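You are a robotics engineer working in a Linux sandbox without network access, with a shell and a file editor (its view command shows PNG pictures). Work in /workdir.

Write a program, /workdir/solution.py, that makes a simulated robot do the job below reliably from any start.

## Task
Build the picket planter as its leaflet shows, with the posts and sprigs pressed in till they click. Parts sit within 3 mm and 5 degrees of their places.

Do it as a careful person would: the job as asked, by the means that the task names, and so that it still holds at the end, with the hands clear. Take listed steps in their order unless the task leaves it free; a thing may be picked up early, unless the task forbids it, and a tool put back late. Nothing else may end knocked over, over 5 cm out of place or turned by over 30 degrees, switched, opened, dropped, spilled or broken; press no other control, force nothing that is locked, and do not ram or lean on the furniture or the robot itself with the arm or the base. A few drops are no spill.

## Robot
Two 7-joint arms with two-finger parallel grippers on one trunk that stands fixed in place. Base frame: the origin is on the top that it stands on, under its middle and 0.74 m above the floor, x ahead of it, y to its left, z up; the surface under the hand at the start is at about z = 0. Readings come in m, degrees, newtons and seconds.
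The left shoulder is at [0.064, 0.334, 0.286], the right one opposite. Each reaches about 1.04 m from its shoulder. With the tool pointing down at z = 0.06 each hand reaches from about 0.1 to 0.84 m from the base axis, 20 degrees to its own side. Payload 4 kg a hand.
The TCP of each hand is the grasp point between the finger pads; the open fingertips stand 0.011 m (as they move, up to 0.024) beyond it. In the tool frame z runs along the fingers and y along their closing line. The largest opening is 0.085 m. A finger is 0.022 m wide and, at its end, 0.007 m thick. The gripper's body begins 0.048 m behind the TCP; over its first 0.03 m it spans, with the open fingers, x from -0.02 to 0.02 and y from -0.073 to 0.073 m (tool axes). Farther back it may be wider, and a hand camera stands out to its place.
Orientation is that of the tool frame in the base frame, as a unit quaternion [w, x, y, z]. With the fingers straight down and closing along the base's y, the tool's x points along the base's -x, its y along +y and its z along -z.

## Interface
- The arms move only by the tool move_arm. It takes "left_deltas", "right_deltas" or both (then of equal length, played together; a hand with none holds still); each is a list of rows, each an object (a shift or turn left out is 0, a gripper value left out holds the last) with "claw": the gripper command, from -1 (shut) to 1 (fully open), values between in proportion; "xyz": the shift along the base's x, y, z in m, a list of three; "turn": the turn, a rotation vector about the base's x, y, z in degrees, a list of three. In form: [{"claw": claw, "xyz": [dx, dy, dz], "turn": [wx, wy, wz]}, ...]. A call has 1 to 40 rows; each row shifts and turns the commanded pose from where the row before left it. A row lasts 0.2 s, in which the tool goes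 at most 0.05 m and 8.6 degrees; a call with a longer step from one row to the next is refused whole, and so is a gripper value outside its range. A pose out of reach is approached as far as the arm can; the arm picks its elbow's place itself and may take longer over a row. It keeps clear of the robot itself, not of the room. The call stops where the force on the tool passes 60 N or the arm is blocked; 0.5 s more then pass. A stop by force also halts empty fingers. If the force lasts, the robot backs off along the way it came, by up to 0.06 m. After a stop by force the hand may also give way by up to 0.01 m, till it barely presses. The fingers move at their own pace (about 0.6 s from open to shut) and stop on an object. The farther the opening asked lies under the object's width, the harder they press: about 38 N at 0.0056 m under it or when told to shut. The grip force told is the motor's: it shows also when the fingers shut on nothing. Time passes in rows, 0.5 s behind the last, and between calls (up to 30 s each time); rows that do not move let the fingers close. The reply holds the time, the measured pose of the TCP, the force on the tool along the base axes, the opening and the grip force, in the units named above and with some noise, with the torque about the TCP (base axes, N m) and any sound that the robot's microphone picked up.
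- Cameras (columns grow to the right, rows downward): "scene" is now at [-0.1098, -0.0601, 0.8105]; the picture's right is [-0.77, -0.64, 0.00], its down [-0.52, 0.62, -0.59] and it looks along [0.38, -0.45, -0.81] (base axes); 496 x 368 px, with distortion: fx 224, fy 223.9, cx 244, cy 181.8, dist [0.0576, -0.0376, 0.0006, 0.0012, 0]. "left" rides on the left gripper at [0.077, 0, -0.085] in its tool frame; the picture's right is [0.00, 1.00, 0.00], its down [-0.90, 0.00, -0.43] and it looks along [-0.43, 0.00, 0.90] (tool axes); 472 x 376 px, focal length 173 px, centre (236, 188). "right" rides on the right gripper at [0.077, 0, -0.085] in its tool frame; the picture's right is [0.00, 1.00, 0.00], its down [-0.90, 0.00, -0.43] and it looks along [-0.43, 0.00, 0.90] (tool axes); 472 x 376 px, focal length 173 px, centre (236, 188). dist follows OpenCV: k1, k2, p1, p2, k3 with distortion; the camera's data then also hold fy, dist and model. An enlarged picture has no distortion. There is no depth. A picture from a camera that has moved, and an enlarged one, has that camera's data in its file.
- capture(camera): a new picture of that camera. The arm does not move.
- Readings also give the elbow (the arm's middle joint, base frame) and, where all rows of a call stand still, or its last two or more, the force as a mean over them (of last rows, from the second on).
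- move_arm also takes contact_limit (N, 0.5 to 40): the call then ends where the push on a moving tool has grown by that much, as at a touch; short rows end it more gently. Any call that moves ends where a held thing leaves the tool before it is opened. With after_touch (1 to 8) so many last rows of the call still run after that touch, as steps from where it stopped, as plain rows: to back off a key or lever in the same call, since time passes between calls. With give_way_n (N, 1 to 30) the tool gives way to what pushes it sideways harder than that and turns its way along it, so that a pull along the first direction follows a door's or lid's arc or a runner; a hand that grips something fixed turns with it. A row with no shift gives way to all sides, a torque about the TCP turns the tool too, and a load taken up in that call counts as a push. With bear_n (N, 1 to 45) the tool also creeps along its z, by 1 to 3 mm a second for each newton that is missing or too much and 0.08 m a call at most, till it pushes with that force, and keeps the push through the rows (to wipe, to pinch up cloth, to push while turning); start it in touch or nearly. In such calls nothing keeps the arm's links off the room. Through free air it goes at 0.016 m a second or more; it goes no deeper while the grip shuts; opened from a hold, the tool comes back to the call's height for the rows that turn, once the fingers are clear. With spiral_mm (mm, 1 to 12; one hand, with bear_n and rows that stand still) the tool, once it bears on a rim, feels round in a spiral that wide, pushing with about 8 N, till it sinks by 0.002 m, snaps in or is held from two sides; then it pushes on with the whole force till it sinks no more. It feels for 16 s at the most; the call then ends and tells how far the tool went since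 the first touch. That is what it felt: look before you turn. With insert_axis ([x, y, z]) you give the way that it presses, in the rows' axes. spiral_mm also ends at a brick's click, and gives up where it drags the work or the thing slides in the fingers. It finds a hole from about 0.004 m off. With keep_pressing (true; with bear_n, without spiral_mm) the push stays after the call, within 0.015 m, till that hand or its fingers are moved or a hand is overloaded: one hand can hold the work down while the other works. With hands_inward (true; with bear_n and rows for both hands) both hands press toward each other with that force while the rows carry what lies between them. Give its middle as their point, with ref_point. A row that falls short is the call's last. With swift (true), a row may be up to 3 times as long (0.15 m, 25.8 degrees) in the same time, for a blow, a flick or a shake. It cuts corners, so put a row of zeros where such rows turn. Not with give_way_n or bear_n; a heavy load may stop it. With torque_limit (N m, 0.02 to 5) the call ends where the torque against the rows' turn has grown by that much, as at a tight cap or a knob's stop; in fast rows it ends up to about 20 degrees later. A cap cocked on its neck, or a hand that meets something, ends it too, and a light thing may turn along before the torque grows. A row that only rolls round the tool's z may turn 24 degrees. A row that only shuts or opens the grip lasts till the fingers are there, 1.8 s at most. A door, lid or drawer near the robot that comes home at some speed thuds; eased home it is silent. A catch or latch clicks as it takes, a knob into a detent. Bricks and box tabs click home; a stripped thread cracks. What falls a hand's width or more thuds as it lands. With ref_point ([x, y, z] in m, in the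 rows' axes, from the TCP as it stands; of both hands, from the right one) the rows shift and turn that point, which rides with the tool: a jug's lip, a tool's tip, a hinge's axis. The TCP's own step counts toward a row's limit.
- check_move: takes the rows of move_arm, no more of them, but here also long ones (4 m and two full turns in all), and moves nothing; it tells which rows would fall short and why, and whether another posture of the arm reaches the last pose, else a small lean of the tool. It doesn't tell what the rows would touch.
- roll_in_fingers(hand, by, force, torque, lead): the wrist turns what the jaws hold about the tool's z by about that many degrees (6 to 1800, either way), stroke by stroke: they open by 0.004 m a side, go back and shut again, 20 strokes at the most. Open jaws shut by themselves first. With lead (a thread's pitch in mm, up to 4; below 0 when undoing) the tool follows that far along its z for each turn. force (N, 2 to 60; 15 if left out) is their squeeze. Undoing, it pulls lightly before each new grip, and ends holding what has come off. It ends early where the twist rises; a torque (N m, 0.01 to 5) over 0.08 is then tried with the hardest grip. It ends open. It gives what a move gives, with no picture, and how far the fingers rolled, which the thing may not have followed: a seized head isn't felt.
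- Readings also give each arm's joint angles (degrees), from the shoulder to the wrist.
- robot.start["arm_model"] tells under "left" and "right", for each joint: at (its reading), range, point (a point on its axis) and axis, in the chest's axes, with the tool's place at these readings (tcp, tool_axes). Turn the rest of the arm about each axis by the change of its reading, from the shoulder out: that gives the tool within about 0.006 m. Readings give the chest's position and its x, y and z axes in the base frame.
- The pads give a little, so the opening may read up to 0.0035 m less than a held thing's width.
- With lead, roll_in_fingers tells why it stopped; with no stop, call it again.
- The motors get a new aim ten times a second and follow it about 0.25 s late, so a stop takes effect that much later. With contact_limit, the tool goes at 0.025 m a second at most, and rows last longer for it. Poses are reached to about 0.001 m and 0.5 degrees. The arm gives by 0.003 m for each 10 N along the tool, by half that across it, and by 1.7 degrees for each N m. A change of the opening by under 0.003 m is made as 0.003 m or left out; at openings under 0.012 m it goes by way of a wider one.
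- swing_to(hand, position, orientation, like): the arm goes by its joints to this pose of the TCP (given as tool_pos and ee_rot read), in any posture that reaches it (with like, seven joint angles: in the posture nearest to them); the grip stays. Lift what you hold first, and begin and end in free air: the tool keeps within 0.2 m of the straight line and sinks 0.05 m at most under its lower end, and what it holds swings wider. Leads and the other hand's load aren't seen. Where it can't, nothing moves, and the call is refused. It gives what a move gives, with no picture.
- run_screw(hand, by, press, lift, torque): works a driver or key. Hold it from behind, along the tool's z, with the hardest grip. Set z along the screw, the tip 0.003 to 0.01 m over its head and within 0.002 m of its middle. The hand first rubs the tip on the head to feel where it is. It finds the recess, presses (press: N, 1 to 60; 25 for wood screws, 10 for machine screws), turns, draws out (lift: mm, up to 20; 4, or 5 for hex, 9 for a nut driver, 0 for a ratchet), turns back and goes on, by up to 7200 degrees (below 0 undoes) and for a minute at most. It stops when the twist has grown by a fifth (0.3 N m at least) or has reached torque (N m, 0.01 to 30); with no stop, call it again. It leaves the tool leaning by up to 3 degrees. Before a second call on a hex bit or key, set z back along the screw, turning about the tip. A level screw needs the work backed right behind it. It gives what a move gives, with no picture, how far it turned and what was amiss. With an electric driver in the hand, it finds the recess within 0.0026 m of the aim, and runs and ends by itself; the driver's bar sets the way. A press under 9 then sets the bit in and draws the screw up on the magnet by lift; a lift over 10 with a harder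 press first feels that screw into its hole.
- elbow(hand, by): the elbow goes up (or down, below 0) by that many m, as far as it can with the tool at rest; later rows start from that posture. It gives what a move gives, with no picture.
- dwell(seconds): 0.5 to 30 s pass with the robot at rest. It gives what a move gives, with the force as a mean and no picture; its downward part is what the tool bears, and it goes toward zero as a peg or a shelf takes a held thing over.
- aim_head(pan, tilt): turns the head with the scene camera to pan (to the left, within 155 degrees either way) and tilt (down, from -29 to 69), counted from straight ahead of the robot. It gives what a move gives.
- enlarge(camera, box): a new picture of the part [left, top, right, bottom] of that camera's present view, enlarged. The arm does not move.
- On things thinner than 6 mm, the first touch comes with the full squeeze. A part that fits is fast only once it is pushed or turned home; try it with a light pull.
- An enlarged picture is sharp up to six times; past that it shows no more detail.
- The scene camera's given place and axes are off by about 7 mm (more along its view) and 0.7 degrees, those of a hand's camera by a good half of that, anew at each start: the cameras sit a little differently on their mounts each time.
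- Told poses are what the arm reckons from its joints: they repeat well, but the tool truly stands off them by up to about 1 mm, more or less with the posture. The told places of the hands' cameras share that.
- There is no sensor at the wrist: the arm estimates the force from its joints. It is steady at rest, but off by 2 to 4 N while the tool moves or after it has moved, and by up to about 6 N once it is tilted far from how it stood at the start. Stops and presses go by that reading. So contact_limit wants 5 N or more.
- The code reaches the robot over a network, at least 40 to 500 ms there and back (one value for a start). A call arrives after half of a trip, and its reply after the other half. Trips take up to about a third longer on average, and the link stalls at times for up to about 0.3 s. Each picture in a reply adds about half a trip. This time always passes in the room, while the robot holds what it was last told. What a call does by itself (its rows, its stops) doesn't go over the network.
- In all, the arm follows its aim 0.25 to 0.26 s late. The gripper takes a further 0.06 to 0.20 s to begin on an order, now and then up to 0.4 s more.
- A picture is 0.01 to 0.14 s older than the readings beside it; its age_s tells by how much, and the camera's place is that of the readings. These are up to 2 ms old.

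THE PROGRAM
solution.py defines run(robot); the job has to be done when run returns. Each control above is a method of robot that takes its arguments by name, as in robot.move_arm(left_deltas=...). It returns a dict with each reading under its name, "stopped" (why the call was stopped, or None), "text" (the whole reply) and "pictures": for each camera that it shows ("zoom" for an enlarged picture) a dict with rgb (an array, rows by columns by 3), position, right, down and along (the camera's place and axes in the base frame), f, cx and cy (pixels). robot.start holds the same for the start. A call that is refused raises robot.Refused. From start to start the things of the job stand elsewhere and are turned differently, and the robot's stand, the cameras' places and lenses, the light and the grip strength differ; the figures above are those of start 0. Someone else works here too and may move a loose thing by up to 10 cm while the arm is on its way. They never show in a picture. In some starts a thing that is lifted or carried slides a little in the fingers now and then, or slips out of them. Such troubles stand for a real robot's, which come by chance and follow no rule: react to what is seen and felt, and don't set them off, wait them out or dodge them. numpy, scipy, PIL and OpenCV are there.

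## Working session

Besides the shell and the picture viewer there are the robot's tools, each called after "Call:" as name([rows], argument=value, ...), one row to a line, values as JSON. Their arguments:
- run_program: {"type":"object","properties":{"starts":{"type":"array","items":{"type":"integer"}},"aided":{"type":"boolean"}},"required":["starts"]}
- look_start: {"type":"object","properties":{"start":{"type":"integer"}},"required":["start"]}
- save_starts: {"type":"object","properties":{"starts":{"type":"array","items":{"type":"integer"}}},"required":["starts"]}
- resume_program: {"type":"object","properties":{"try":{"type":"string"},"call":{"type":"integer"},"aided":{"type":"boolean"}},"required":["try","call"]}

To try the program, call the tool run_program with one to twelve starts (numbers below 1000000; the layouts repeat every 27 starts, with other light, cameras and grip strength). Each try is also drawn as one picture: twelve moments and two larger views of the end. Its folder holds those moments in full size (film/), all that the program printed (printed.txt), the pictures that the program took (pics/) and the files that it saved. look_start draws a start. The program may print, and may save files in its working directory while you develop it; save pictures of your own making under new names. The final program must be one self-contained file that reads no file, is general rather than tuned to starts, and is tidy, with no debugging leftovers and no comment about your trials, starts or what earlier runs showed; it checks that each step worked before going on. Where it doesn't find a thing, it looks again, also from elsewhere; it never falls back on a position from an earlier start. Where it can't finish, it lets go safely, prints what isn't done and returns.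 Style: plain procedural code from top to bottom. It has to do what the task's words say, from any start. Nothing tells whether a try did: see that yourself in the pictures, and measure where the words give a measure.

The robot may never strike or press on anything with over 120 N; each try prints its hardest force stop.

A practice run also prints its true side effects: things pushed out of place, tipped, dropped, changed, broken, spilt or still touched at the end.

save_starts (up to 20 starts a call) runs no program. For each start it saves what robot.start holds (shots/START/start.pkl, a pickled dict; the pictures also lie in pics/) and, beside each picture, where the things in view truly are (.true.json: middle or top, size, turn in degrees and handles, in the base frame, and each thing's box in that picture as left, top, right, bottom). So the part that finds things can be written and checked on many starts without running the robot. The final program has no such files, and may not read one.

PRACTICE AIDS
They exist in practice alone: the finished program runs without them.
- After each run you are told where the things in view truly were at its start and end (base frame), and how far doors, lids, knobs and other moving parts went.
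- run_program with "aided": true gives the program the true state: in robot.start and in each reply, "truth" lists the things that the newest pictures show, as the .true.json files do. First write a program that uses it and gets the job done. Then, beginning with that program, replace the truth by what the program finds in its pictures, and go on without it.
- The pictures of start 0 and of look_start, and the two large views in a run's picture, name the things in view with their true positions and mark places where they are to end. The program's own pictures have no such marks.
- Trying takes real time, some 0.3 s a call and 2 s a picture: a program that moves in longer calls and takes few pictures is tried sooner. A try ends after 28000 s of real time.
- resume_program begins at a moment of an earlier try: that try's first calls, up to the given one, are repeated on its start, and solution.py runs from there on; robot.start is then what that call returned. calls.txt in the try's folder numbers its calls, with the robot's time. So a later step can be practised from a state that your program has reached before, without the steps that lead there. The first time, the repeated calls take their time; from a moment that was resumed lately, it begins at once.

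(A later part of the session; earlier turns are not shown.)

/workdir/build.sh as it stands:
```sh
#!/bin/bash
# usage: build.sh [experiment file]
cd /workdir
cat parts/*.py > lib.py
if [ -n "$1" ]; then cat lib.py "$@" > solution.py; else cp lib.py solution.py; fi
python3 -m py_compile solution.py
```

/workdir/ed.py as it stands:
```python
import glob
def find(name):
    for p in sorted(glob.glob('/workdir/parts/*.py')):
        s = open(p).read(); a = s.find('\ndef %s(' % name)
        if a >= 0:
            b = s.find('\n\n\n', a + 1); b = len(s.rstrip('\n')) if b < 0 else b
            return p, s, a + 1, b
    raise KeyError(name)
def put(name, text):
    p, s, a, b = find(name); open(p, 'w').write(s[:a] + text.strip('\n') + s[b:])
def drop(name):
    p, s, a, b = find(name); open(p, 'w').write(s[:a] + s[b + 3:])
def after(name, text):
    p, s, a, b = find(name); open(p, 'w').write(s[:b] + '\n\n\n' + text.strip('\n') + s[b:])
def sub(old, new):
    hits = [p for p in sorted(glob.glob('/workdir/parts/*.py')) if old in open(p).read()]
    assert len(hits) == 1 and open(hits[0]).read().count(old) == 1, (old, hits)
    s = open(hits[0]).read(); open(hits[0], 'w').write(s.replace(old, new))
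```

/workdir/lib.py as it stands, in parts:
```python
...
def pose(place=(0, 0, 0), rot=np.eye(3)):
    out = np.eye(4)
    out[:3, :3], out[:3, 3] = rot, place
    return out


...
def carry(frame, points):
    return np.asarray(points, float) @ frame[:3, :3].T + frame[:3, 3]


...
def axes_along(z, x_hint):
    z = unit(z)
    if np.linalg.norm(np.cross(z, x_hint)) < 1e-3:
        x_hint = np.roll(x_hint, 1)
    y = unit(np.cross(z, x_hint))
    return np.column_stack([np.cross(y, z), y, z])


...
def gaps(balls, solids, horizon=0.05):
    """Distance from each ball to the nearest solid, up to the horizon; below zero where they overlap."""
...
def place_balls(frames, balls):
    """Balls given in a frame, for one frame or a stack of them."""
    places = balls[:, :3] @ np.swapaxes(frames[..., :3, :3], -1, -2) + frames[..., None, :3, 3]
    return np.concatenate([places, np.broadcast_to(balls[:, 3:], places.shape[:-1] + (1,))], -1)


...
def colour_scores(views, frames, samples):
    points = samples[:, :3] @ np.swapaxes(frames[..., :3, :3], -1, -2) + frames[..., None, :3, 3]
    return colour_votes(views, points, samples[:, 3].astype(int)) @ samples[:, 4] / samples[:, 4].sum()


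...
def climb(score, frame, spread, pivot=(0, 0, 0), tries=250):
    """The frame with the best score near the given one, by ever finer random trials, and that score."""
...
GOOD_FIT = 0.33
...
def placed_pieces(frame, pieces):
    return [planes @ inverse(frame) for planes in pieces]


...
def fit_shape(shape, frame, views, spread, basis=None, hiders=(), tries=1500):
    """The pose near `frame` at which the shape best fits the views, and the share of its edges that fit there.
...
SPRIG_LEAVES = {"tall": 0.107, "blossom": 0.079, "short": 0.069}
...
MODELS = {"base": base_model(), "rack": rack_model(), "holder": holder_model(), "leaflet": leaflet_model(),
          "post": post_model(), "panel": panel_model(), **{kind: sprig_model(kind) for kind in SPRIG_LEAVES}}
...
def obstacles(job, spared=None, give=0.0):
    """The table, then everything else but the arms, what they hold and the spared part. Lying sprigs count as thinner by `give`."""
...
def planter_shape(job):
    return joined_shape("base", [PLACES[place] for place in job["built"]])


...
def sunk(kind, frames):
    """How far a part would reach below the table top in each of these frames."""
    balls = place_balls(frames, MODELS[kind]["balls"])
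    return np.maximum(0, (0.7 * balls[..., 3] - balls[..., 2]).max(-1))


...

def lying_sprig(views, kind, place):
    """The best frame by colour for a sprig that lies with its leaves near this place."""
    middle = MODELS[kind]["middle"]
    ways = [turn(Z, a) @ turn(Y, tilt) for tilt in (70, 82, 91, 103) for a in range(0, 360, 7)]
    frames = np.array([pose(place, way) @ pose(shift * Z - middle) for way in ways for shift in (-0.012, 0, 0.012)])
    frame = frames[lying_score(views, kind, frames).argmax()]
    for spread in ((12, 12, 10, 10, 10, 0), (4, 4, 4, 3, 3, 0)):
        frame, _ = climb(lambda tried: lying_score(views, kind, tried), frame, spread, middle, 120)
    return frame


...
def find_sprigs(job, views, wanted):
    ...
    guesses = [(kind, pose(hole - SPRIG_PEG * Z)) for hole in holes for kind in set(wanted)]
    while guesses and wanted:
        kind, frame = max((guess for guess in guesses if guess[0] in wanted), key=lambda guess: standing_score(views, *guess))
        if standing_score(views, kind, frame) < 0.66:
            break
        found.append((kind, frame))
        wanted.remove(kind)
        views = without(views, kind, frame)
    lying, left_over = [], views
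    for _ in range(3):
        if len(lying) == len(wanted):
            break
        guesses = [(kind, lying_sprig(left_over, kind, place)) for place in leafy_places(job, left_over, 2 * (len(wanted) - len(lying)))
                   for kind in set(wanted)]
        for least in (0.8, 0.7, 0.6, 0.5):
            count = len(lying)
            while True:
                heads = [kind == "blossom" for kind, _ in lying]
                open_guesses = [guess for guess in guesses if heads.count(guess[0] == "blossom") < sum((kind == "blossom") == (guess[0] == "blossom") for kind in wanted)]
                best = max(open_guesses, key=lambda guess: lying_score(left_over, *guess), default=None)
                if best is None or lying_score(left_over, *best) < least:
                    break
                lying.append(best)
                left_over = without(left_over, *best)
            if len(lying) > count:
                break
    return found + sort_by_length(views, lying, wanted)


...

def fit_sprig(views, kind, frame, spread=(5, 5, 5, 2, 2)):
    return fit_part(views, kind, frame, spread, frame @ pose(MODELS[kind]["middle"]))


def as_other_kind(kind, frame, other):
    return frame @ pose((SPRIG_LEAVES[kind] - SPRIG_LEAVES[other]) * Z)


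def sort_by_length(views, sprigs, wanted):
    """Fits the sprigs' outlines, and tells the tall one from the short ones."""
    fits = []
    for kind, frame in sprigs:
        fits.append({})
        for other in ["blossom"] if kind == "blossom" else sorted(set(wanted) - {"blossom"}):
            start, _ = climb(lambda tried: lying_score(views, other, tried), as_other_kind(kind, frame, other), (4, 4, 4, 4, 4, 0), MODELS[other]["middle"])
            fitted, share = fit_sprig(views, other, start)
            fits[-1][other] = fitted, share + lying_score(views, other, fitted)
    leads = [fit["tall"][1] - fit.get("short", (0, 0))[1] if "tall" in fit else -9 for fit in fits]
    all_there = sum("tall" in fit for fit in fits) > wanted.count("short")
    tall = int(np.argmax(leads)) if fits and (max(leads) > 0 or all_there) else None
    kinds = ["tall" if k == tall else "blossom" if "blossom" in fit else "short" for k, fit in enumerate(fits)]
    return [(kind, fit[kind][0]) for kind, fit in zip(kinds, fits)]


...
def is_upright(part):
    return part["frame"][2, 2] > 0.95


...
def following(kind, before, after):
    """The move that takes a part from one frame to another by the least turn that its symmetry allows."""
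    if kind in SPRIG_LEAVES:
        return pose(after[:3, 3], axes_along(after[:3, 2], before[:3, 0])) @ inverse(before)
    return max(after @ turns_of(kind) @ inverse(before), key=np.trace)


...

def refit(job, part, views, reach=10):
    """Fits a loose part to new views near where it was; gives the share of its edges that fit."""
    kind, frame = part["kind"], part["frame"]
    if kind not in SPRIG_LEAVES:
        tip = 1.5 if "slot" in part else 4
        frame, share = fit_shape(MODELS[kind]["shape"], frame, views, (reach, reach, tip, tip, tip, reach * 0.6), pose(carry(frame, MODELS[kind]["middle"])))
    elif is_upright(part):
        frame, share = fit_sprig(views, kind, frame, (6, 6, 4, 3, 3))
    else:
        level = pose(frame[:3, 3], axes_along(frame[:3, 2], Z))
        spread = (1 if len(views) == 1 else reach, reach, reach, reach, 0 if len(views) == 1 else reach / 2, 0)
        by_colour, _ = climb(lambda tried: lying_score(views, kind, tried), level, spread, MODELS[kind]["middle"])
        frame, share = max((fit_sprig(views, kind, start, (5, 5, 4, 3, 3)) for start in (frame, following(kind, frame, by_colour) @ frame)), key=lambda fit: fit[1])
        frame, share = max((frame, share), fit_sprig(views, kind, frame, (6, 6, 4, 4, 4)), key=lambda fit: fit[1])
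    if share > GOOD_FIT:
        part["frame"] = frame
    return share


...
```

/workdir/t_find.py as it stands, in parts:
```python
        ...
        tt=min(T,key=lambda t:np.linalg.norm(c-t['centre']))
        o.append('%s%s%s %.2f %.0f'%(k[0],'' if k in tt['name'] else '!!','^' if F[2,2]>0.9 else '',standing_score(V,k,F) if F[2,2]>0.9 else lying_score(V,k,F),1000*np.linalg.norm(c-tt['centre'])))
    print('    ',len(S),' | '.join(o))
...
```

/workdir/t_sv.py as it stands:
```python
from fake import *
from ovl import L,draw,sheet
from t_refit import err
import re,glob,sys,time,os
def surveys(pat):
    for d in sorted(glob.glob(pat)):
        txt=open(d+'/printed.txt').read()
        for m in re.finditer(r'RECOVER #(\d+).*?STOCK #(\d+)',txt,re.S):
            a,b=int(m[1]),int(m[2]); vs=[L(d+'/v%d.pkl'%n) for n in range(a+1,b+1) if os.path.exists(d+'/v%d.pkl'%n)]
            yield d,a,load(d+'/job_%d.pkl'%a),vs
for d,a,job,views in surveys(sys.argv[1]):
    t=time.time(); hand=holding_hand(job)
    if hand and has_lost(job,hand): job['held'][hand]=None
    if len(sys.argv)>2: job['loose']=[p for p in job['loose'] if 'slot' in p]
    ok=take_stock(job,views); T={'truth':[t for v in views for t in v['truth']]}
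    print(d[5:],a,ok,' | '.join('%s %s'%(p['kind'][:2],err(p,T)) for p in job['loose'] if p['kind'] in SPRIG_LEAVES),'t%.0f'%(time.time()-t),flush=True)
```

```bash
cd /workdir && cat > p5.py <<'E'
from ed import *
put('refit', '''
def refit(job, part, views, reach=10):
    """Fits a loose part to new views near where it was; gives the share of its edges that fit."""
    kind, frame = part["kind"], part["frame"]
    for view in views:
        view["hiders"] = placed_pieces(job["base"], planter_shape(job)["pieces"])
    if kind not in SPRIG_LEAVES:
        tip = 1.5 if "slot" in part else 4
        frame, share = fit_shape(MODELS[kind]["shape"], frame, views, (reach, reach, tip, tip, tip, reach * 0.6), pose(carry(frame, MODELS[kind]["middle"])))
    elif is_upright(part):
        frame, share = fit_sprig(views, kind, frame, (6, 6, 4, 3, 3))
    else:
        frame, share = fit_lying(views, kind, frame, reach)
    if share > GOOD_FIT:
        part["frame"] = frame
    return share
''')
after('fit_sprig', '''
def fit_lying(views, kind, frame, reach):
    """Fits a lying sprig, both from its frame and from where the colours put it. One view doesn't tell its height."""
    stereo = len(views) > 1
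    level = pose(frame[:3, 3], axes_along(frame[:3, 2], Z))
    by_colour, _ = climb(lambda tried: lying_score(views, kind, tried), level, (reach * stereo, reach, reach, reach, reach * stereo / 2, 0), MODELS[kind]["middle"])
    fit = max((fit_sprig(views, kind, start, (5, 5, 4, 3, 3)) for start in (frame, following(kind, frame, by_colour) @ frame)), key=lambda fit: fit[1])
    return max(fit, fit_sprig(views, kind, fit[0], (6, 6, 4, 4, 4)), key=lambda fit: fit[1])
''')
sub('''            start, _ = climb(lambda tried: lying_score(views, other, tried), as_other_kind(kind, frame, other), (4, 4, 4, 4, 4, 0), MODELS[other]["middle"])
            fitted, share = fit_sprig(views, other, start)
''','''            fitted, share = fit_lying(views, other, as_other_kind(kind, frame, other), 6)
''')
put('lying_score', '''
def lying_score(views, kind, frames, known=()):
    """How well the colours show a sprig in these frames, less for reaching into the table or into known solids."""
    inside = gaps(place_balls(frames, MODELS[kind]["balls"][::3] * [1, 1, 1, 0.3]), known, 0.0).min(-1)
    return colour_scores(views, frames, MODELS[kind]["samples"]) - 25 * sunk(kind, frames) + 25 * inside
''')
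sub('def lying_sprig(views, kind, place):','def lying_sprig(views, kind, place, known):')
sub('''    frame = frames[lying_score(views, kind, frames).argmax()]''','''    frame = frames[lying_score(views, kind, frames, known).argmax()]''')
sub('''climb(lambda tried: lying_score(views, kind, tried), frame, spread, middle, 120)''','''climb(lambda tried: lying_score(views, kind, tried, known), frame, spread, middle, 120)''')
sub('''    lying, left_over = [], views
''','''    lying, left_over, known = [], views, obstacles(job)[1:]
''')
sub('''lying_sprig(left_over, kind, place)) for''','''lying_sprig(left_over, kind, place, known)) for''')
sub('''key=lambda guess: lying_score(left_over, *guess), default=None)
                if best is None or lying_score(left_over, *best) < least:''','''key=lambda guess: lying_score(left_over, *guess, known), default=None)
                if best is None or lying_score(left_over, *best, known) < least:''')
E
python3 p5.py; ./build.sh exp/dev.py;(python3 t_sv.py 'runs/026_start[07]' > o1.txt & python3 t_sv.py 'runs/026_start13' > o2.txt; wait); cat o1.txt o2.txt; sed -n 1,40p t_find.py
```

```text
026_start0 323 True sh [-1 -1 -2] +1 | bl [0 1 6] -6 | sh [-1 -2 -1] +0 | sh [-1 -1 -1] +0 | ta [ 0  1 -3] +2 | bl [ 0 -1 17] +7 | sh [0 0 5] -5 t32
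026_start0 384 True sh [-1 -2  0] +1 | sh [-1 -1  1] -2 | sh [-1 -1  4] -5 | sh [ 0 -1  1] +2 | ta [ 1  1 -1] +0 | bl [0 0 2] -1 | bl [-1  1  0] +0 t31
026_start7 97 True bl [ 1  2 -4] +3 | sh [ 2  0 -1] +0 | ta [ 1  1 -1] +0 | sh [ 0 -2 -8] -4 | sh [3 2 7] -2 | bl [ 1 -2  0] -3 | sh [0 2 0] +0 t31
026_start7 635 True sh [ 1 -1 -3] +0 | sh [ 2  1 10] -5 t26
026_start7 694 True sh [ 2  0 -1] +0 t31
026_start13 431 True sh [ 0  2 -1] +0 | sh [1 2 0] +0 | sh [ 1  2 -1] -3 | bl [-2 -1 -4] +1 | sh [ 1  1 -3] -1 | bl [0 2 1] +0 t28
026_start13 454 True sh [ 0  2 -1] +0 | sh [1 2 0] +0 | bl [0 2 4] -5 | sh [2 3 2] -4 | sh [-1  4  8] -8 | bl [0 1 2] +1 t31
026_start13 527 True sh [1 1 1] +0 | sh [0 2 0] +1 | sh [0 3 5] -5 | sh [ 1  1 -5] +1 | bl [0 2 2] -1 t30
from lib import *
from shapes_p import draw
import pickle,glob,sys,time
np.set_printoptions(precision=3,suppress=True,linewidth=170)
for s in (sys.argv[1:] or (0,1,2,3,6,7,9,13,19,21,23,26)):
    D=pickle.load(open(f'v/D{s}.pkl','rb')); t=[time.time()]
    job=D['job']; V=D['survey']
    e0=job['edge']; job['edge'],job['far']=find_table(job,V); t+=[time.time()]
    L=find_leaflet(job,V); t+=[time.time()]
    H=find_holder(job,V); t+=[time.time()]
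    R,sc=find_rack(job,V,SLOTS); t+=[time.time()]
    job.update(leaflet=L,holder=H,rack=R)
    S=find_sprigs(job,V,['tall']+['blossom']*2+['short']*4); t+=[time.time()]
    f=lambda F: None if F is None else (*F[:2,3].round(3).tolist(),round(float(heading(F[:3,0])),1))
    P=sorted([t for t in D['truth'] if 'panel' in t['name']],key=lambda t:t['centre'][0])[1]
    print(s,'R',f(R),P['centre'][:2],P['yaw']+90,round(sc,2),np.diff(t).round(1))
    T=[t for t in D['truth'] if 'mandarin' in t['name'] or 'blossom' in t['name']]
    o=[]
    for k,F in S:
        c=carry(F,[0,0,{'tall':.0985,'short':.0795,'blossom':.0825}[k]])
        tt=min(T,key=lambda t:np.linalg.norm(c-t['centre']))
        o.append('%s%s%s %.2f %.0f'%(k[0],'' if k in tt['name'] else '!!','^' if F[2,2]>0.9 else '',standing_score(V,k,F) if F[2,2]>0.9 else lying_score(V,k,F),1000*np.linalg.norm(c-tt['centre'])))
    print('    ',len(S),' | '.join(o))
    D['sprigs']=S
    for v in V:
        for key in('colours','slopes','edge_distance'): v.pop(key,None)
    job['edge_fine']=job['edge']; job['edge']=e0
    pickle.dump(D,open(f'v/D{s}.pkl','wb'))
```

```bash
cd /workdir && grep -l spiral exp/* runs/*/printed.txt 2>/dev/null; grep -h -i "spiral" runs/01[5-9]*/printed.txt runs/02*/printed.txt | cut -c1-260 | head; python3 - <<'E'
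import re,glob
for d in sorted(glob.glob('runs/02[46]*')):
    out=[]
    for blk in re.split(r'\n(?=SET |PICK |PASS |RECOVER )',open(d+'/printed.txt').read()):
        m=re.match(r'SET #\d+ t=\d+ real=\d+ (\d+) (\S+)',blk)
        if m: out.append('%s%s:%s'%(m[1],m[2][0],','.join(re.findall(r'stopped in row (\d+)',blk))))
    print(d[5:],' '.join(out))
E
head -c 1500 runs/026_start7/calls.txt; sed -n '60,63p' runs/026_start7/calls.txt | cut -c1-400
```

```text
024_start0 0R:6,14 1L: 2L:14 3R:14 4R:8 5R:7 6L:8 7L: 8R:19
024_start1 0R:13 1R:6,13 2R:5,13 3R:14 4R:9 5R:9 6R:6 7R:8 8R:18 9R:18
024_start13 0L:14 1R:6,7,13 2R:14 3L:7,14 4L:9 5L:8 6L: 6L:9 7R:8 8L:18
024_start2 0R:7,7,8,6,6,7,14 1R:14 2R:14 3R:14 4R:9 5R:9,27 6R:8 7R:8,28 8R:16 9R:18
026_start0 0R:14 1L:9 2L:8,7,7 3R:7,7,14 4R:8 5R:8 6L:21 7L: 7R:9 8L:19 9L: 10R:18 11R:18 12R:16 13R:18 14L:18
026_start13 0L:7,7,8,14 1R:6,14 2R:6,7,5,6,6,13 3L:14 4L:9 5L:9 6L:9 7R:9 8L:18 9R:18 10R:17 11L:17 12L:18 13L:18 14R:18
026_start3 0R:7,14 1L:8,12 2L:7 3R:6,14 4L: 4L: 4L: 4L: 4L: 4L: 4L: 4L: 4L: 4L:12
026_start7 0R:5,6,6,6,6,5,6 0R:14 1R:8,14 2L:14 3L:7,14 4L:9 5R:8 6R:7 7L:8 8L:19 9L:18 10R:17 11L:17 12L:18 13R:17 14R:18
1 3.4 s swing_to
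2 15.0 s swing_to
3 15.2 s enlarge
4 17.5 s swing_to
5 17.7 s enlarge
6 20.7 s swing_to
7 23.3 s swing_to
8 23.5 s enlarge
9 25.6 s swing_to
10 25.8 s enlarge
11 30.6 s swing_to
12 30.8 s enlarge
13 33.1 s swing_to
14 33.3 s enlarge
15 36.7 s swing_to
16 36.9 s enlarge
17 40.0 s swing_to
18 42.5 s swing_to
19 42.7 s enlarge
20 46.1 s swing_to
21 48.5 s swing_to
22 48.7 s enlarge
23 52.0 s swing_to
24 55.7 s swing_to
25 55.9 s enlarge
26 59.4 s swing_to
27 62.8 s swing_to
28 63.0 s enlarge
29 66.5 s swing_to
30 69.2 s swing_to
31 69.4 s enlarge
32 99.1 s swing_to
33 100.2 s swing_to
34 101.7 s move_arm
35 106.0 s swing_to
36 107.8 s swing_to
37 108.0 s enlarge
38 109.5 s move_arm
39 112.6 s move_arm
40 113.9 s move_arm
41 115.6 s move_arm
42 117.1 s move_arm
43 121.6 s swing_to
44 126.5 s swing_to
45 130.6 s swing_to
46 130.8 s enlarge
47 131.1 s enlarge
48 132.8 s move_arm
49 135.1 s move_arm
50 135.3 s enlarge
51 135.7 s enlarge
52 137.5 s move_arm
53 138.4 s move_arm
54 140.2 s move_arm
55 141.3 s move_arm
56 142.2 s move_arm
57 142.4 s enlarge
58 142.8 s enlarge
59 144.4 s move_arm
60 145.4 s move_arm
61 147.3 s move_arm
62 148.5 s move_arm
63 149.4 s move_arm
64 149.6 s enlarge
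65 149.9 s enlarge
66 151.6 s move_arm
67 152.5 s move_arm
68 154.4 s move_arm
69 155.5 s move_arm
70 156.4 s move_arm
71 156.6 s enlarge
72 156.9 s enlarge
73 158.6 s move_arm
74 159.5 s move_arm
75 161.5 s move_arm
76 162.7 s move_arm
77 163.6 s move_arm
78 163.8 s enlarge
79 16460 145.4 s move_arm
61 147.3 s move_arm
62 148.5 s move_arm
63 149.4 s move_arm
```

```bash
cd /workdir && ls && wc -l parts/*.py && cat build.sh && cat ed.py && cat parts/00_head.py parts/10_kin.py parts/20_clear.py
```

```text
__pycache__
build.sh
ed.py
exp
fake.py
fk0.py
lay.py
lib.py
mont.py
o1.txt
o2.txt
ortho0.py
ovl.py
p1.py
p2.py
p3.py
p4.py
p5.py
parts
pics
rows.pkl
runs
shapes_p.py
sheet.py
shots
show.py
solution.py
start0
t_b2.py
t_b3.py
t_base.py
t_bell.py
t_cal.py
t_col.py
t_dim.py
t_dim2.py
t_dim3.py
t_find.py
t_grip.py
t_kin.py
t_none.py
t_o.py
t_peg.py
t_peg2.py
t_plan.py
t_rack.py
t_ref.py
t_refit.py
t_room.py
t_s2.py
t_seq.py
t_shape.py
t_sprig.py
t_sv.py
t_sw.py
t_v.py
v
    78 parts/00_head.py
    87 parts/10_kin.py
   212 parts/20_clear.py
   153 parts/30_move.py
   172 parts/40_cam.py
    86 parts/42_colour.py
   207 parts/44_fit.py
   159 parts/46_shapes.py
    71 parts/50_room.py
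   263 parts/52_find.py
   128 parts/54_survey.py
   317 parts/60_plan.py
    62 parts/70_hold.py
   117 parts/72_take.py
   119 parts/74_set.py
    87 parts/80_main.py
  2318 total
#!/bin/bash
# usage: build.sh [experiment file]
cd /workdir
cat parts/*.py > lib.py
if [ -n "$1" ]; then cat lib.py "$@" > solution.py; else cp lib.py solution.py; fi
python3 -m py_compile solution.py
import glob
def find(name):
    for p in sorted(glob.glob('/workdir/parts/*.py')):
        s = open(p).read(); a = s.find('\ndef %s(' % name)
        if a >= 0:
            b = s.find('\n\n\n', a + 1); b = len(s.rstrip('\n')) if b < 0 else b
            return p, s, a + 1, b
    raise KeyError(name)
def put(name, text):
    p, s, a, b = find(name); open(p, 'w').write(s[:a] + text.strip('\n') + s[b:])
def drop(name):
    p, s, a, b = find(name); open(p, 'w').write(s[:a] + s[b + 3:])
def after(name, text):
    p, s, a, b = find(name); open(p, 'w').write(s[:b] + '\n\n\n' + text.strip('\n') + s[b:])
def sub(old, new):
    hits = [p for p in sorted(glob.glob('/workdir/parts/*.py')) if old in open(p).read()]
    assert len(hits) == 1 and open(hits[0]).read().count(old) == 1, (old, hits)
    s = open(hits[0]).read(); open(hits[0], 'w').write(s.replace(old, new))
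"""Builds the picket planter: four posts, four fence panels, then seven sprigs."""
import itertools

import cv2
import numpy as np
from scipy import ndimage
from scipy.optimize import least_squares
from scipy.spatial import ConvexHull
from scipy.spatial.distance import cdist
from scipy.spatial.transform import Rotation

HANDS = ("left", "right")
OTHER = {"left": "right", "right": "left"}
X, Y, Z = np.eye(3)
DOWN = np.diag([-1.0, 1.0, -1.0])


class Trouble(Exception):
    """A step did not work; the message says what was seen or felt."""


# ---------------------------------------------------------------- poses (4 x 4 matrices)

def unit(v):
    v = np.asarray(v, float)
    return v / np.maximum(np.linalg.norm(v, axis=-1, keepdims=True), 1e-12)


def pose(place=(0, 0, 0), rot=np.eye(3)):
    out = np.eye(4)
    out[:3, :3], out[:3, 3] = rot, place
    return out


def turn(axis, degrees):
    return Rotation.from_rotvec(np.multiply(axis, degrees), degrees=True).as_matrix()


def turned(axis, degrees):
    return pose(rot=turn(axis, degrees))


def inverse(frame):
    return np.linalg.inv(frame)


def carry(frame, points):
    return np.asarray(points, float) @ frame[:3, :3].T + frame[:3, 3]


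def shifted(frame, by):
    return pose(frame[:3, 3] + by, frame[:3, :3])


def nudged(frame, step):
    """The frame, shifted (m) and turned (rad) about its own axes."""
    return frame @ pose(step[:3], Rotation.from_rotvec(step[3:]).as_matrix())


def rotation_between(rot_from, rot_to):
    return Rotation.from_matrix(rot_to @ rot_from.T).as_rotvec(degrees=True)


def axes_along(z, x_hint):
    z = unit(z)
    if np.linalg.norm(np.cross(z, x_hint)) < 1e-3:
        x_hint = np.roll(x_hint, 1)
    y = unit(np.cross(z, x_hint))
    return np.column_stack([np.cross(y, z), y, z])


def heading(vector):
    return np.degrees(np.arctan2(vector[1], vector[0]))


def angle_between(a, b):
    return np.degrees(np.arccos(np.clip(unit(a) @ unit(b), -1, 1)))


# ---------------------------------------------------------------- arm kinematics

def read_arm(model, chest):
    """The arm's model, brought to the posture with all joints at zero."""
    arm = {"points": np.array(model["point"]) + chest, "axes": unit(model["axis"]),
           "tool": pose(np.array(model["tcp"]) + chest, Rotation.from_matrix(np.array(model["tool_axes"]).T).as_matrix()),
           "low": np.array(model["range"])[:, 0], "high": np.array(model["range"])[:, 1]}
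    tool, points, axes = forward(arm, -np.array([model["at"]]))
    arm.update(tool=tool[0], points=points[0], axes=axes[0])
    return arm


def forward(arm, joints):
    """Tool poses, joint points and joint axes for rows of joint angles."""
    angles = np.radians(joints)
    count = len(angles)
    rot, shift = np.tile(np.eye(3), (count, 1, 1)), np.zeros((count, 3))
    points, axes = np.empty((count, 7, 3)), np.empty((count, 7, 3))
    sine, versine = np.sin(angles), 1 - np.cos(angles)
    for j, (point, (x, y, z)) in enumerate(zip(arm["points"], arm["axes"])):
        points[:, j], axes[:, j] = rot @ point + shift, rot @ arm["axes"][j]
        cross = np.array([[0, -z, y], [z, 0, -x], [-y, x, 0]])
        rot = rot @ (np.eye(3) + sine[:, j, None, None] * cross + versine[:, j, None, None] * (cross @ cross))
        shift = points[:, j] - rot @ point
    tool = np.tile(np.eye(4), (count, 1, 1))
    tool[:, :3, :3], tool[:, :3, 3] = rot @ arm["tool"][:3, :3], rot @ arm["tool"][:3, 3] + shift
    return tool, points, axes


def settle(arm, joints, targets, rounds=4):
    """The nearest joint angles that give the target poses, and which rows got there."""
    joints = np.array(joints, float)
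    for k in range(rounds + 1):
        tool, points, axes = forward(arm, joints)
        twist = 0.5 * np.cross(tool[:, :3, :3], targets[..., :3, :3], axisa=-2, axisb=-2).sum(-2)
        error = np.hstack([targets[..., :3, 3] - tool[:, :3, 3], 0.3 * twist])
        if k == rounds:
            return joints, np.linalg.norm(error, axis=1) < 4e-4
        slopes = np.concatenate([np.cross(axes, tool[:, None, :3, 3] - points), 0.3 * axes], axis=2)
        weights = np.linalg.solve(slopes.transpose(0, 2, 1) @ slopes + 1e-5 * np.eye(6), error[..., None])
        joints += np.clip(np.degrees(slopes @ weights)[..., 0], -15, 15)


def spin_matrices(axis, angles):
    return Rotation.from_rotvec(np.outer(angles, axis)).as_matrix()


def postures(arm, target, swivels=24):
    """Joint angles that reach a pose: the elbow all round its circle, with both shoulder and wrist flips."""
    points = arm["points"]
    shoulder = np.array([points[0, 0], points[0, 1], points[1, 2]])
    upper, fore = points[3, 2] - points[1, 2], points[5, 2] - points[3, 2]
    span = target[:3, 3] - (arm["tool"][2, 3] - points[5, 2]) * target[:3, 2] - shoulder
    length = np.linalg.norm(span)
    if not upper - fore + 0.1 < length < upper + fore - 0.001:
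        return np.empty((0, 7))
    along = (upper ** 2 - fore ** 2 + length ** 2) / (2 * length)
    frame = axes_along(span, Z)
    around = np.arange(swivels) * 2 * np.pi / swivels
    ring = np.sqrt(upper ** 2 - along ** 2) * np.column_stack([np.cos(around), np.sin(around)])
    elbow = np.column_stack([ring, np.full(swivels, along)]) @ frame.T
    q1, q2 = np.arctan2(elbow[:, 1], elbow[:, 0]), np.arccos(np.clip(elbow[:, 2] / upper, -1, 1))
    rot = spin_matrices(Z, q1) @ spin_matrices(Y, q2)
    forearm = np.einsum("nji,nj->ni", rot, span - elbow)
    q3, q4 = np.arctan2(forearm[:, 1], forearm[:, 0]), np.arccos(np.clip(forearm[:, 2] / fore, -1, 1))
    rot = rot @ spin_matrices(Z, q3) @ spin_matrices(Y, q4)
    wrist = rot.transpose(0, 2, 1) @ target[:3, :3] @ arm["tool"][:3, :3].T
    q5, q6 = np.arctan2(wrist[:, 1, 2], wrist[:, 0, 2]), np.arccos(np.clip(wrist[:, 2, 2], -1, 1))
    q7 = np.arctan2(wrist[:, 2, 1], -wrist[:, 2, 0])
    joints = np.degrees(np.column_stack([q1, q2, q3, q4, q5, q6, q7]))
    joints = np.vstack([joints, joints * [1, 1, 1, 1, 1, -1, 1] + [0, 0, 0, 0, 180, 0, 180]])
    joints = np.vstack([joints, joints * [1, -1, 1, 1, 1, 1, 1] + [180, 0, 180, 0, 0, 0, 0]])
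    joints = (joints * np.sign(arm["axes"].sum(1)) + 180) % 360 - 180
    joints = joints[joint_room(arm, joints) > 0]
    joints, reached = settle(arm, joints, target)
    return joints[reached & (joint_room(arm, joints) > 0)]


def joint_room(arm, joints):
    """Degrees left to the nearest joint limit."""
    return np.minimum(joints - arm["low"], arm["high"] - joints).min(-1)


def elbow_heights(arm, joints):
    return forward(arm, joints)[1][:, 3, 2]


# ---------------------------------------------------------------- keeping clear
# A solid is (frame, half sizes, radius): a box with rounded edges. The robot is a set of balls (x, y, z, radius).

ELBOW_RADIUS = 0.085
LINK_BALLS = [(1, 3, share, 0.06) for share in (0.22, 0.38, 0.54, 0.7, 0.85)] + [(3, 5, 0, ELBOW_RADIUS)] \
    + [(3, 5, share, 0.054) for share in (0.2, 0.4, 0.6, 0.8)] + [(3, 5, 1, 0.062)]
UPPER_ARM = 5
WRIST_BALLS = np.array([[0, 0, -0.255, 0.052], [0, 0, -0.21, 0.044], [0, 0, -0.17, 0.043], [0, 0, -0.135, 0.043],
                        [0, 0, -0.1, 0.043], [0.055, 0.025, -0.153, 0.028], [0.055, -0.025, -0.153, 0.028],
                        [0.077, 0, -0.098, 0.024], [-0.04, 0, -0.103, 0.032]])
JOINT_LEVERS = np.array([0.7, 0.8, 0.45, 0.6, 0.3, 0.4, 0.1])
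FULL_OPENING = 0.085


def box(frame, half, radius=0.0):
    return frame, np.array(half, float), radius


def slab(low, high):
    return box(pose(np.add(low, high) / 2), np.subtract(high, low) / 2)


def rod(start, end, radius):
    span = np.subtract(end, start)
    return box(pose(np.add(start, end) / 2, axes_along(span + 1e-9, X)), (0, 0, np.linalg.norm(span) / 2), radius)


def placed_solids(frame, solids):
    return [(frame @ own, half, radius) for own, half, radius in solids]


def gaps(balls, solids, horizon=0.05):
    """Distance from each ball to the nearest solid, up to the horizon; below zero where they overlap."""
    flat = balls.reshape(-1, 4)
    nearest = np.full(len(flat), horizon)
    if len(solids) and len(flat):
        frames, halves, radii = (np.array(values) for values in zip(*solids))
        reach = np.linalg.norm(halves, axis=1) + radii + horizon
        i, k = np.nonzero(cdist(flat[:, :3], frames[:, :3, 3]) < reach + flat[:, 3:])
        beyond = np.abs(np.einsum("ni,nij->nj", flat[i, :3] - frames[k, :3, 3], frames[k, :3, :3])) - halves[k]
        outside = np.maximum(beyond, 0)
        inside = np.minimum(np.maximum(np.maximum(beyond[:, 0], beyond[:, 1]), beyond[:, 2]), 0)
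        np.minimum.at(nearest, i, np.sqrt(np.einsum("ni,ni->n", outside, outside)) + inside - radii[k] - flat[i, 3])
    return nearest.reshape(balls.shape[:-1])


def ball_row(start, end, radius, count):
    return np.column_stack([np.linspace(start, end, count), np.full(count, radius)])


def fingertip(opening):
    """How far the fingertips stand beyond the TCP."""
    return 0.0245 - 0.0135 * (opening / FULL_OPENING) ** 2.3


def finger_balls(opening):
    """The fingers and their linkage, in the tool frame."""
    half, tip = opening / 2, fingertip(opening)
    balls = [(x, half + 0.0035, tip - 0.0035, 0.0036) for x in (-0.0076, 0, 0.0076)]
    balls += [(x, half + 0.0065, tip - z, 0.0068) for x in (-0.0046, 0.0046) for z in (0.012, 0.02, 0.028, 0.036)]
    pivot, palm = np.array([half + 0.008, tip - 0.043]), np.array([0.013, -0.075])
    balls += [(x, *(pivot + share * (palm - pivot)), 0.008) for x in (-0.011, 0, 0.011) for share in (0, 0.2, 0.4)]
    joint, knuckle = np.array([half + 0.026, tip - 0.051]), np.array([0.056 + 0.2 * half, -0.066 - 0.5 * half])
    balls += [(x, *(joint + share * (knuckle - joint)), 0.009) for x in (-0.006, 0.006) for share in (0, 0.33, 0.67, 1)]
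    balls += [(0, 0.015, -0.068, 0.023)]
    return np.vstack([balls, np.multiply(balls, [1, -1, 1, 1])])


def rough_finger_balls(opening):
    half = opening / 2
    return np.array([(0, side * y, z, r) for side in (-1, 1) for y, z, r in
                     ((half + 0.004, 0.006, 0.02), (half + 0.016, -0.025, 0.026), (0.042, -0.065, 0.032))])


def place_balls(frames, balls):
    """Balls given in a frame, for one frame or a stack of them."""
    places = balls[:, :3] @ np.swapaxes(frames[..., :3, :3], -1, -2) + frames[..., None, :3, 3]
    return np.concatenate([places, np.broadcast_to(balls[:, 3:], places.shape[:-1] + (1,))], -1)


def arm_balls(arm, joints, tool_balls):
    tool, points, _ = forward(arm, joints)
    links = np.stack([np.column_stack([points[:, a] + share * (points[:, b] - points[:, a]), np.full(len(tool), r)])
                      for a, b, share, r in LINK_BALLS], 1)
    return np.concatenate([links, place_balls(tool, np.vstack([WRIST_BALLS, tool_balls]))], 1)


def column(arm):
    x, y, z = arm["points"][0, 0], arm["points"][0, 1], arm["points"][1, 2]
    return [rod((x, y, 0), (x, y, z - 0.07), 0.05), rod((x, y, z - 0.03), (x, y, z), 0.068)]


def arm_gaps(arm, joints, tool_balls, solids):
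    """For each posture, the arm's least distance to the solids and to itself."""
    balls = arm_balls(arm, joints, tool_balls)
    upper, hand = balls[:, :UPPER_ARM - 1], balls[:, len(LINK_BALLS):]
    own = np.linalg.norm(upper[:, :, None, :3] - hand[:, None, :, :3], axis=-1) - upper[:, :, None, 3] - hand[:, None, :, 3]
    return np.min([gaps(balls, solids).min(1), gaps(balls[:, UPPER_ARM:], column(arm)).min(1), own.min((1, 2))], 0)


def arm_solids(arm, joints, tool_balls):
    """An arm at rest, as an obstacle."""
    balls = arm_balls(arm, np.array([joints]), tool_balls)[0]
    links = [rod(balls[0, :3], balls[UPPER_ARM, :3], 0.06), rod(balls[UPPER_ARM, :3], balls[len(LINK_BALLS) - 1, :3], 0.054)]
    rest = np.vstack([balls[UPPER_ARM], balls[len(LINK_BALLS) - 1:]])
    return column(arm) + links + [box(pose(b[:3]), (0, 0, 0), b[3]) for b in rest]


def joint_line(start, end, spacing=0.025):
    count = int(np.radians(np.abs(end - start)) @ JOINT_LEVERS / spacing) + 2
    return np.linspace(start, end, count)


def find_way(arm, start, goal, tool_balls, solids, rng, wanted):
    """Postures that lead from start to goal in clear, straight joint moves; None if no way is found."""
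    ends = np.array([start, goal])
    end_gaps = np.minimum(arm_gaps(arm, ends, tool_balls, solids) - 0.003, wanted)
    lowest_elbow = min(0.5, elbow_heights(arm, ends).min() - 0.03)

    def passable(joints):
        away = np.radians(np.abs(joints[:, None] - ends)) @ JOINT_LEVERS
        least = np.minimum(end_gaps + 0.06 * away, wanted).min(1)
        return (arm_gaps(arm, joints, tool_balls, solids) >= least) & (elbow_heights(arm, joints) > lowest_elbow)

    def free(a, b):
        line = joint_line(a, b)
        return passable(line[2::5]).all() and passable(line).all() if len(line) > 12 else passable(line).all()

    def reach_out(tree, target):
        nodes = np.array([node for node, _ in tree])
        near = int(np.argmin(np.abs(nodes - target) @ JOINT_LEVERS))
        line = joint_line(nodes[near], target)[:70]
        blocked = np.flatnonzero(~passable(line))
        last = len(line) - 1 if len(blocked) == 0 else blocked[0] - 2
        if last < 1:
            return False
        tree.append((line[last], near))
        return np.allclose(line[last], target)

    def branch(tree):
        way, index = [], len(tree) - 1
        while index is not None:
            way.append(tree[index][0])
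            index = tree[index][1]
        return way

    if free(start, goal):
        return [goal]
    trees = [[(start, None)], [(goal, None)]]
    for attempt in range(700):
        grown, other = trees[attempt % 2], trees[1 - attempt % 2]
        spread = 12 + 0.15 * attempt
        target = start + rng.uniform(0, 1, 7) * (goal - start) + rng.normal(0, spread, 7)
        size = len(grown)
        reach_out(grown, np.clip(target, arm["low"] + 8, arm["high"] - 8))
        if len(grown) == size:
            continue
        while True:
            size = len(other)
            if reach_out(other, grown[-1][0]):
                return shorten(branch(trees[0])[::-1] + branch(trees[1])[1:], free, rng)[1:]
            if len(other) == size:
                break
    return None


def shorten(way, free, rng):
    for _ in range(12):
        if len(way) > 2:
            k = int(rng.integers(1, len(way) - 1))
            middle = (way[k - 1] + way[k + 1]) / 2
            if free(way[k - 1], way[k + 1]):
                del way[k]
            elif free(way[k - 1], (way[k] + middle) / 2) and free((way[k] + middle) / 2, way[k + 1]):
                way[k] = (way[k] + middle) / 2
    return way


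def roomy_posture(arm, near, spread, tool_balls, solids, rng):
    """A posture with much room round it, about `spread` degrees from the given one."""
    joints = np.clip(near + rng.normal(0, spread, (40, 7)), arm["low"] + 12, arm["high"] - 12)
    return joints[(arm_gaps(arm, joints, tool_balls, solids) + 0.05 * elbow_heights(arm, joints)).argmax()]


def tool_line(start, end, spacing=0.02, degrees=5):
    """Tool poses on the straight way from start to end, without the start."""
    shift, spin = end[:3, 3] - start[:3, 3], rotation_between(start[:3, :3], end[:3, :3])
    count = max(1, int(np.ceil(np.linalg.norm(shift) / spacing)), int(np.ceil(np.linalg.norm(spin) / degrees)))
    return [pose(start[:3, 3] + shift * k / count, turn(spin, k / count) @ start[:3, :3]) for k in range(1, count + 1)]


def rate_postures(arm, poses, solids, tool_balls=np.empty((0, 4))):
    """Postures at the first pose from which the tool can go straight through the others, best first.

    Gives the postures and their merits: 1 where there is ample room to joint limits and obstacles all the way."""
    joints = postures(arm, poses[0])
    first, merit = joints, np.ones(len(joints))
    for target in [poses[0]] + [p for a, b in zip(poses, poses[1:]) for p in tool_line(a, b, 0.045, 12)]:
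        if len(joints) == 0:
            break
        before = joints
        joints, reached = settle(arm, joints, target, 3)
        bent = np.minimum((joints[:, 3] - 10) / 15, (arm["high"][3] - joints[:, 3] - 1) / 6)
        limits = np.minimum(joints - arm["low"], arm["high"] - joints)[:, [0, 1, 2, 4, 5, 6]].min(1)
        merit = np.min([merit, bent, (limits - 3) / 12, arm_gaps(arm, joints, tool_balls, solids) / 0.03], 0)
        keep = reached & (merit > 0) & (np.abs(joints - before).max(1) < 30)
        first, joints, merit = first[keep], joints[keep], merit[keep]
    merit = merit - 0.6 * (0.71 - elbow_heights(arm, first))
    order = np.argsort(-merit)
    return first[order], merit[order]
```

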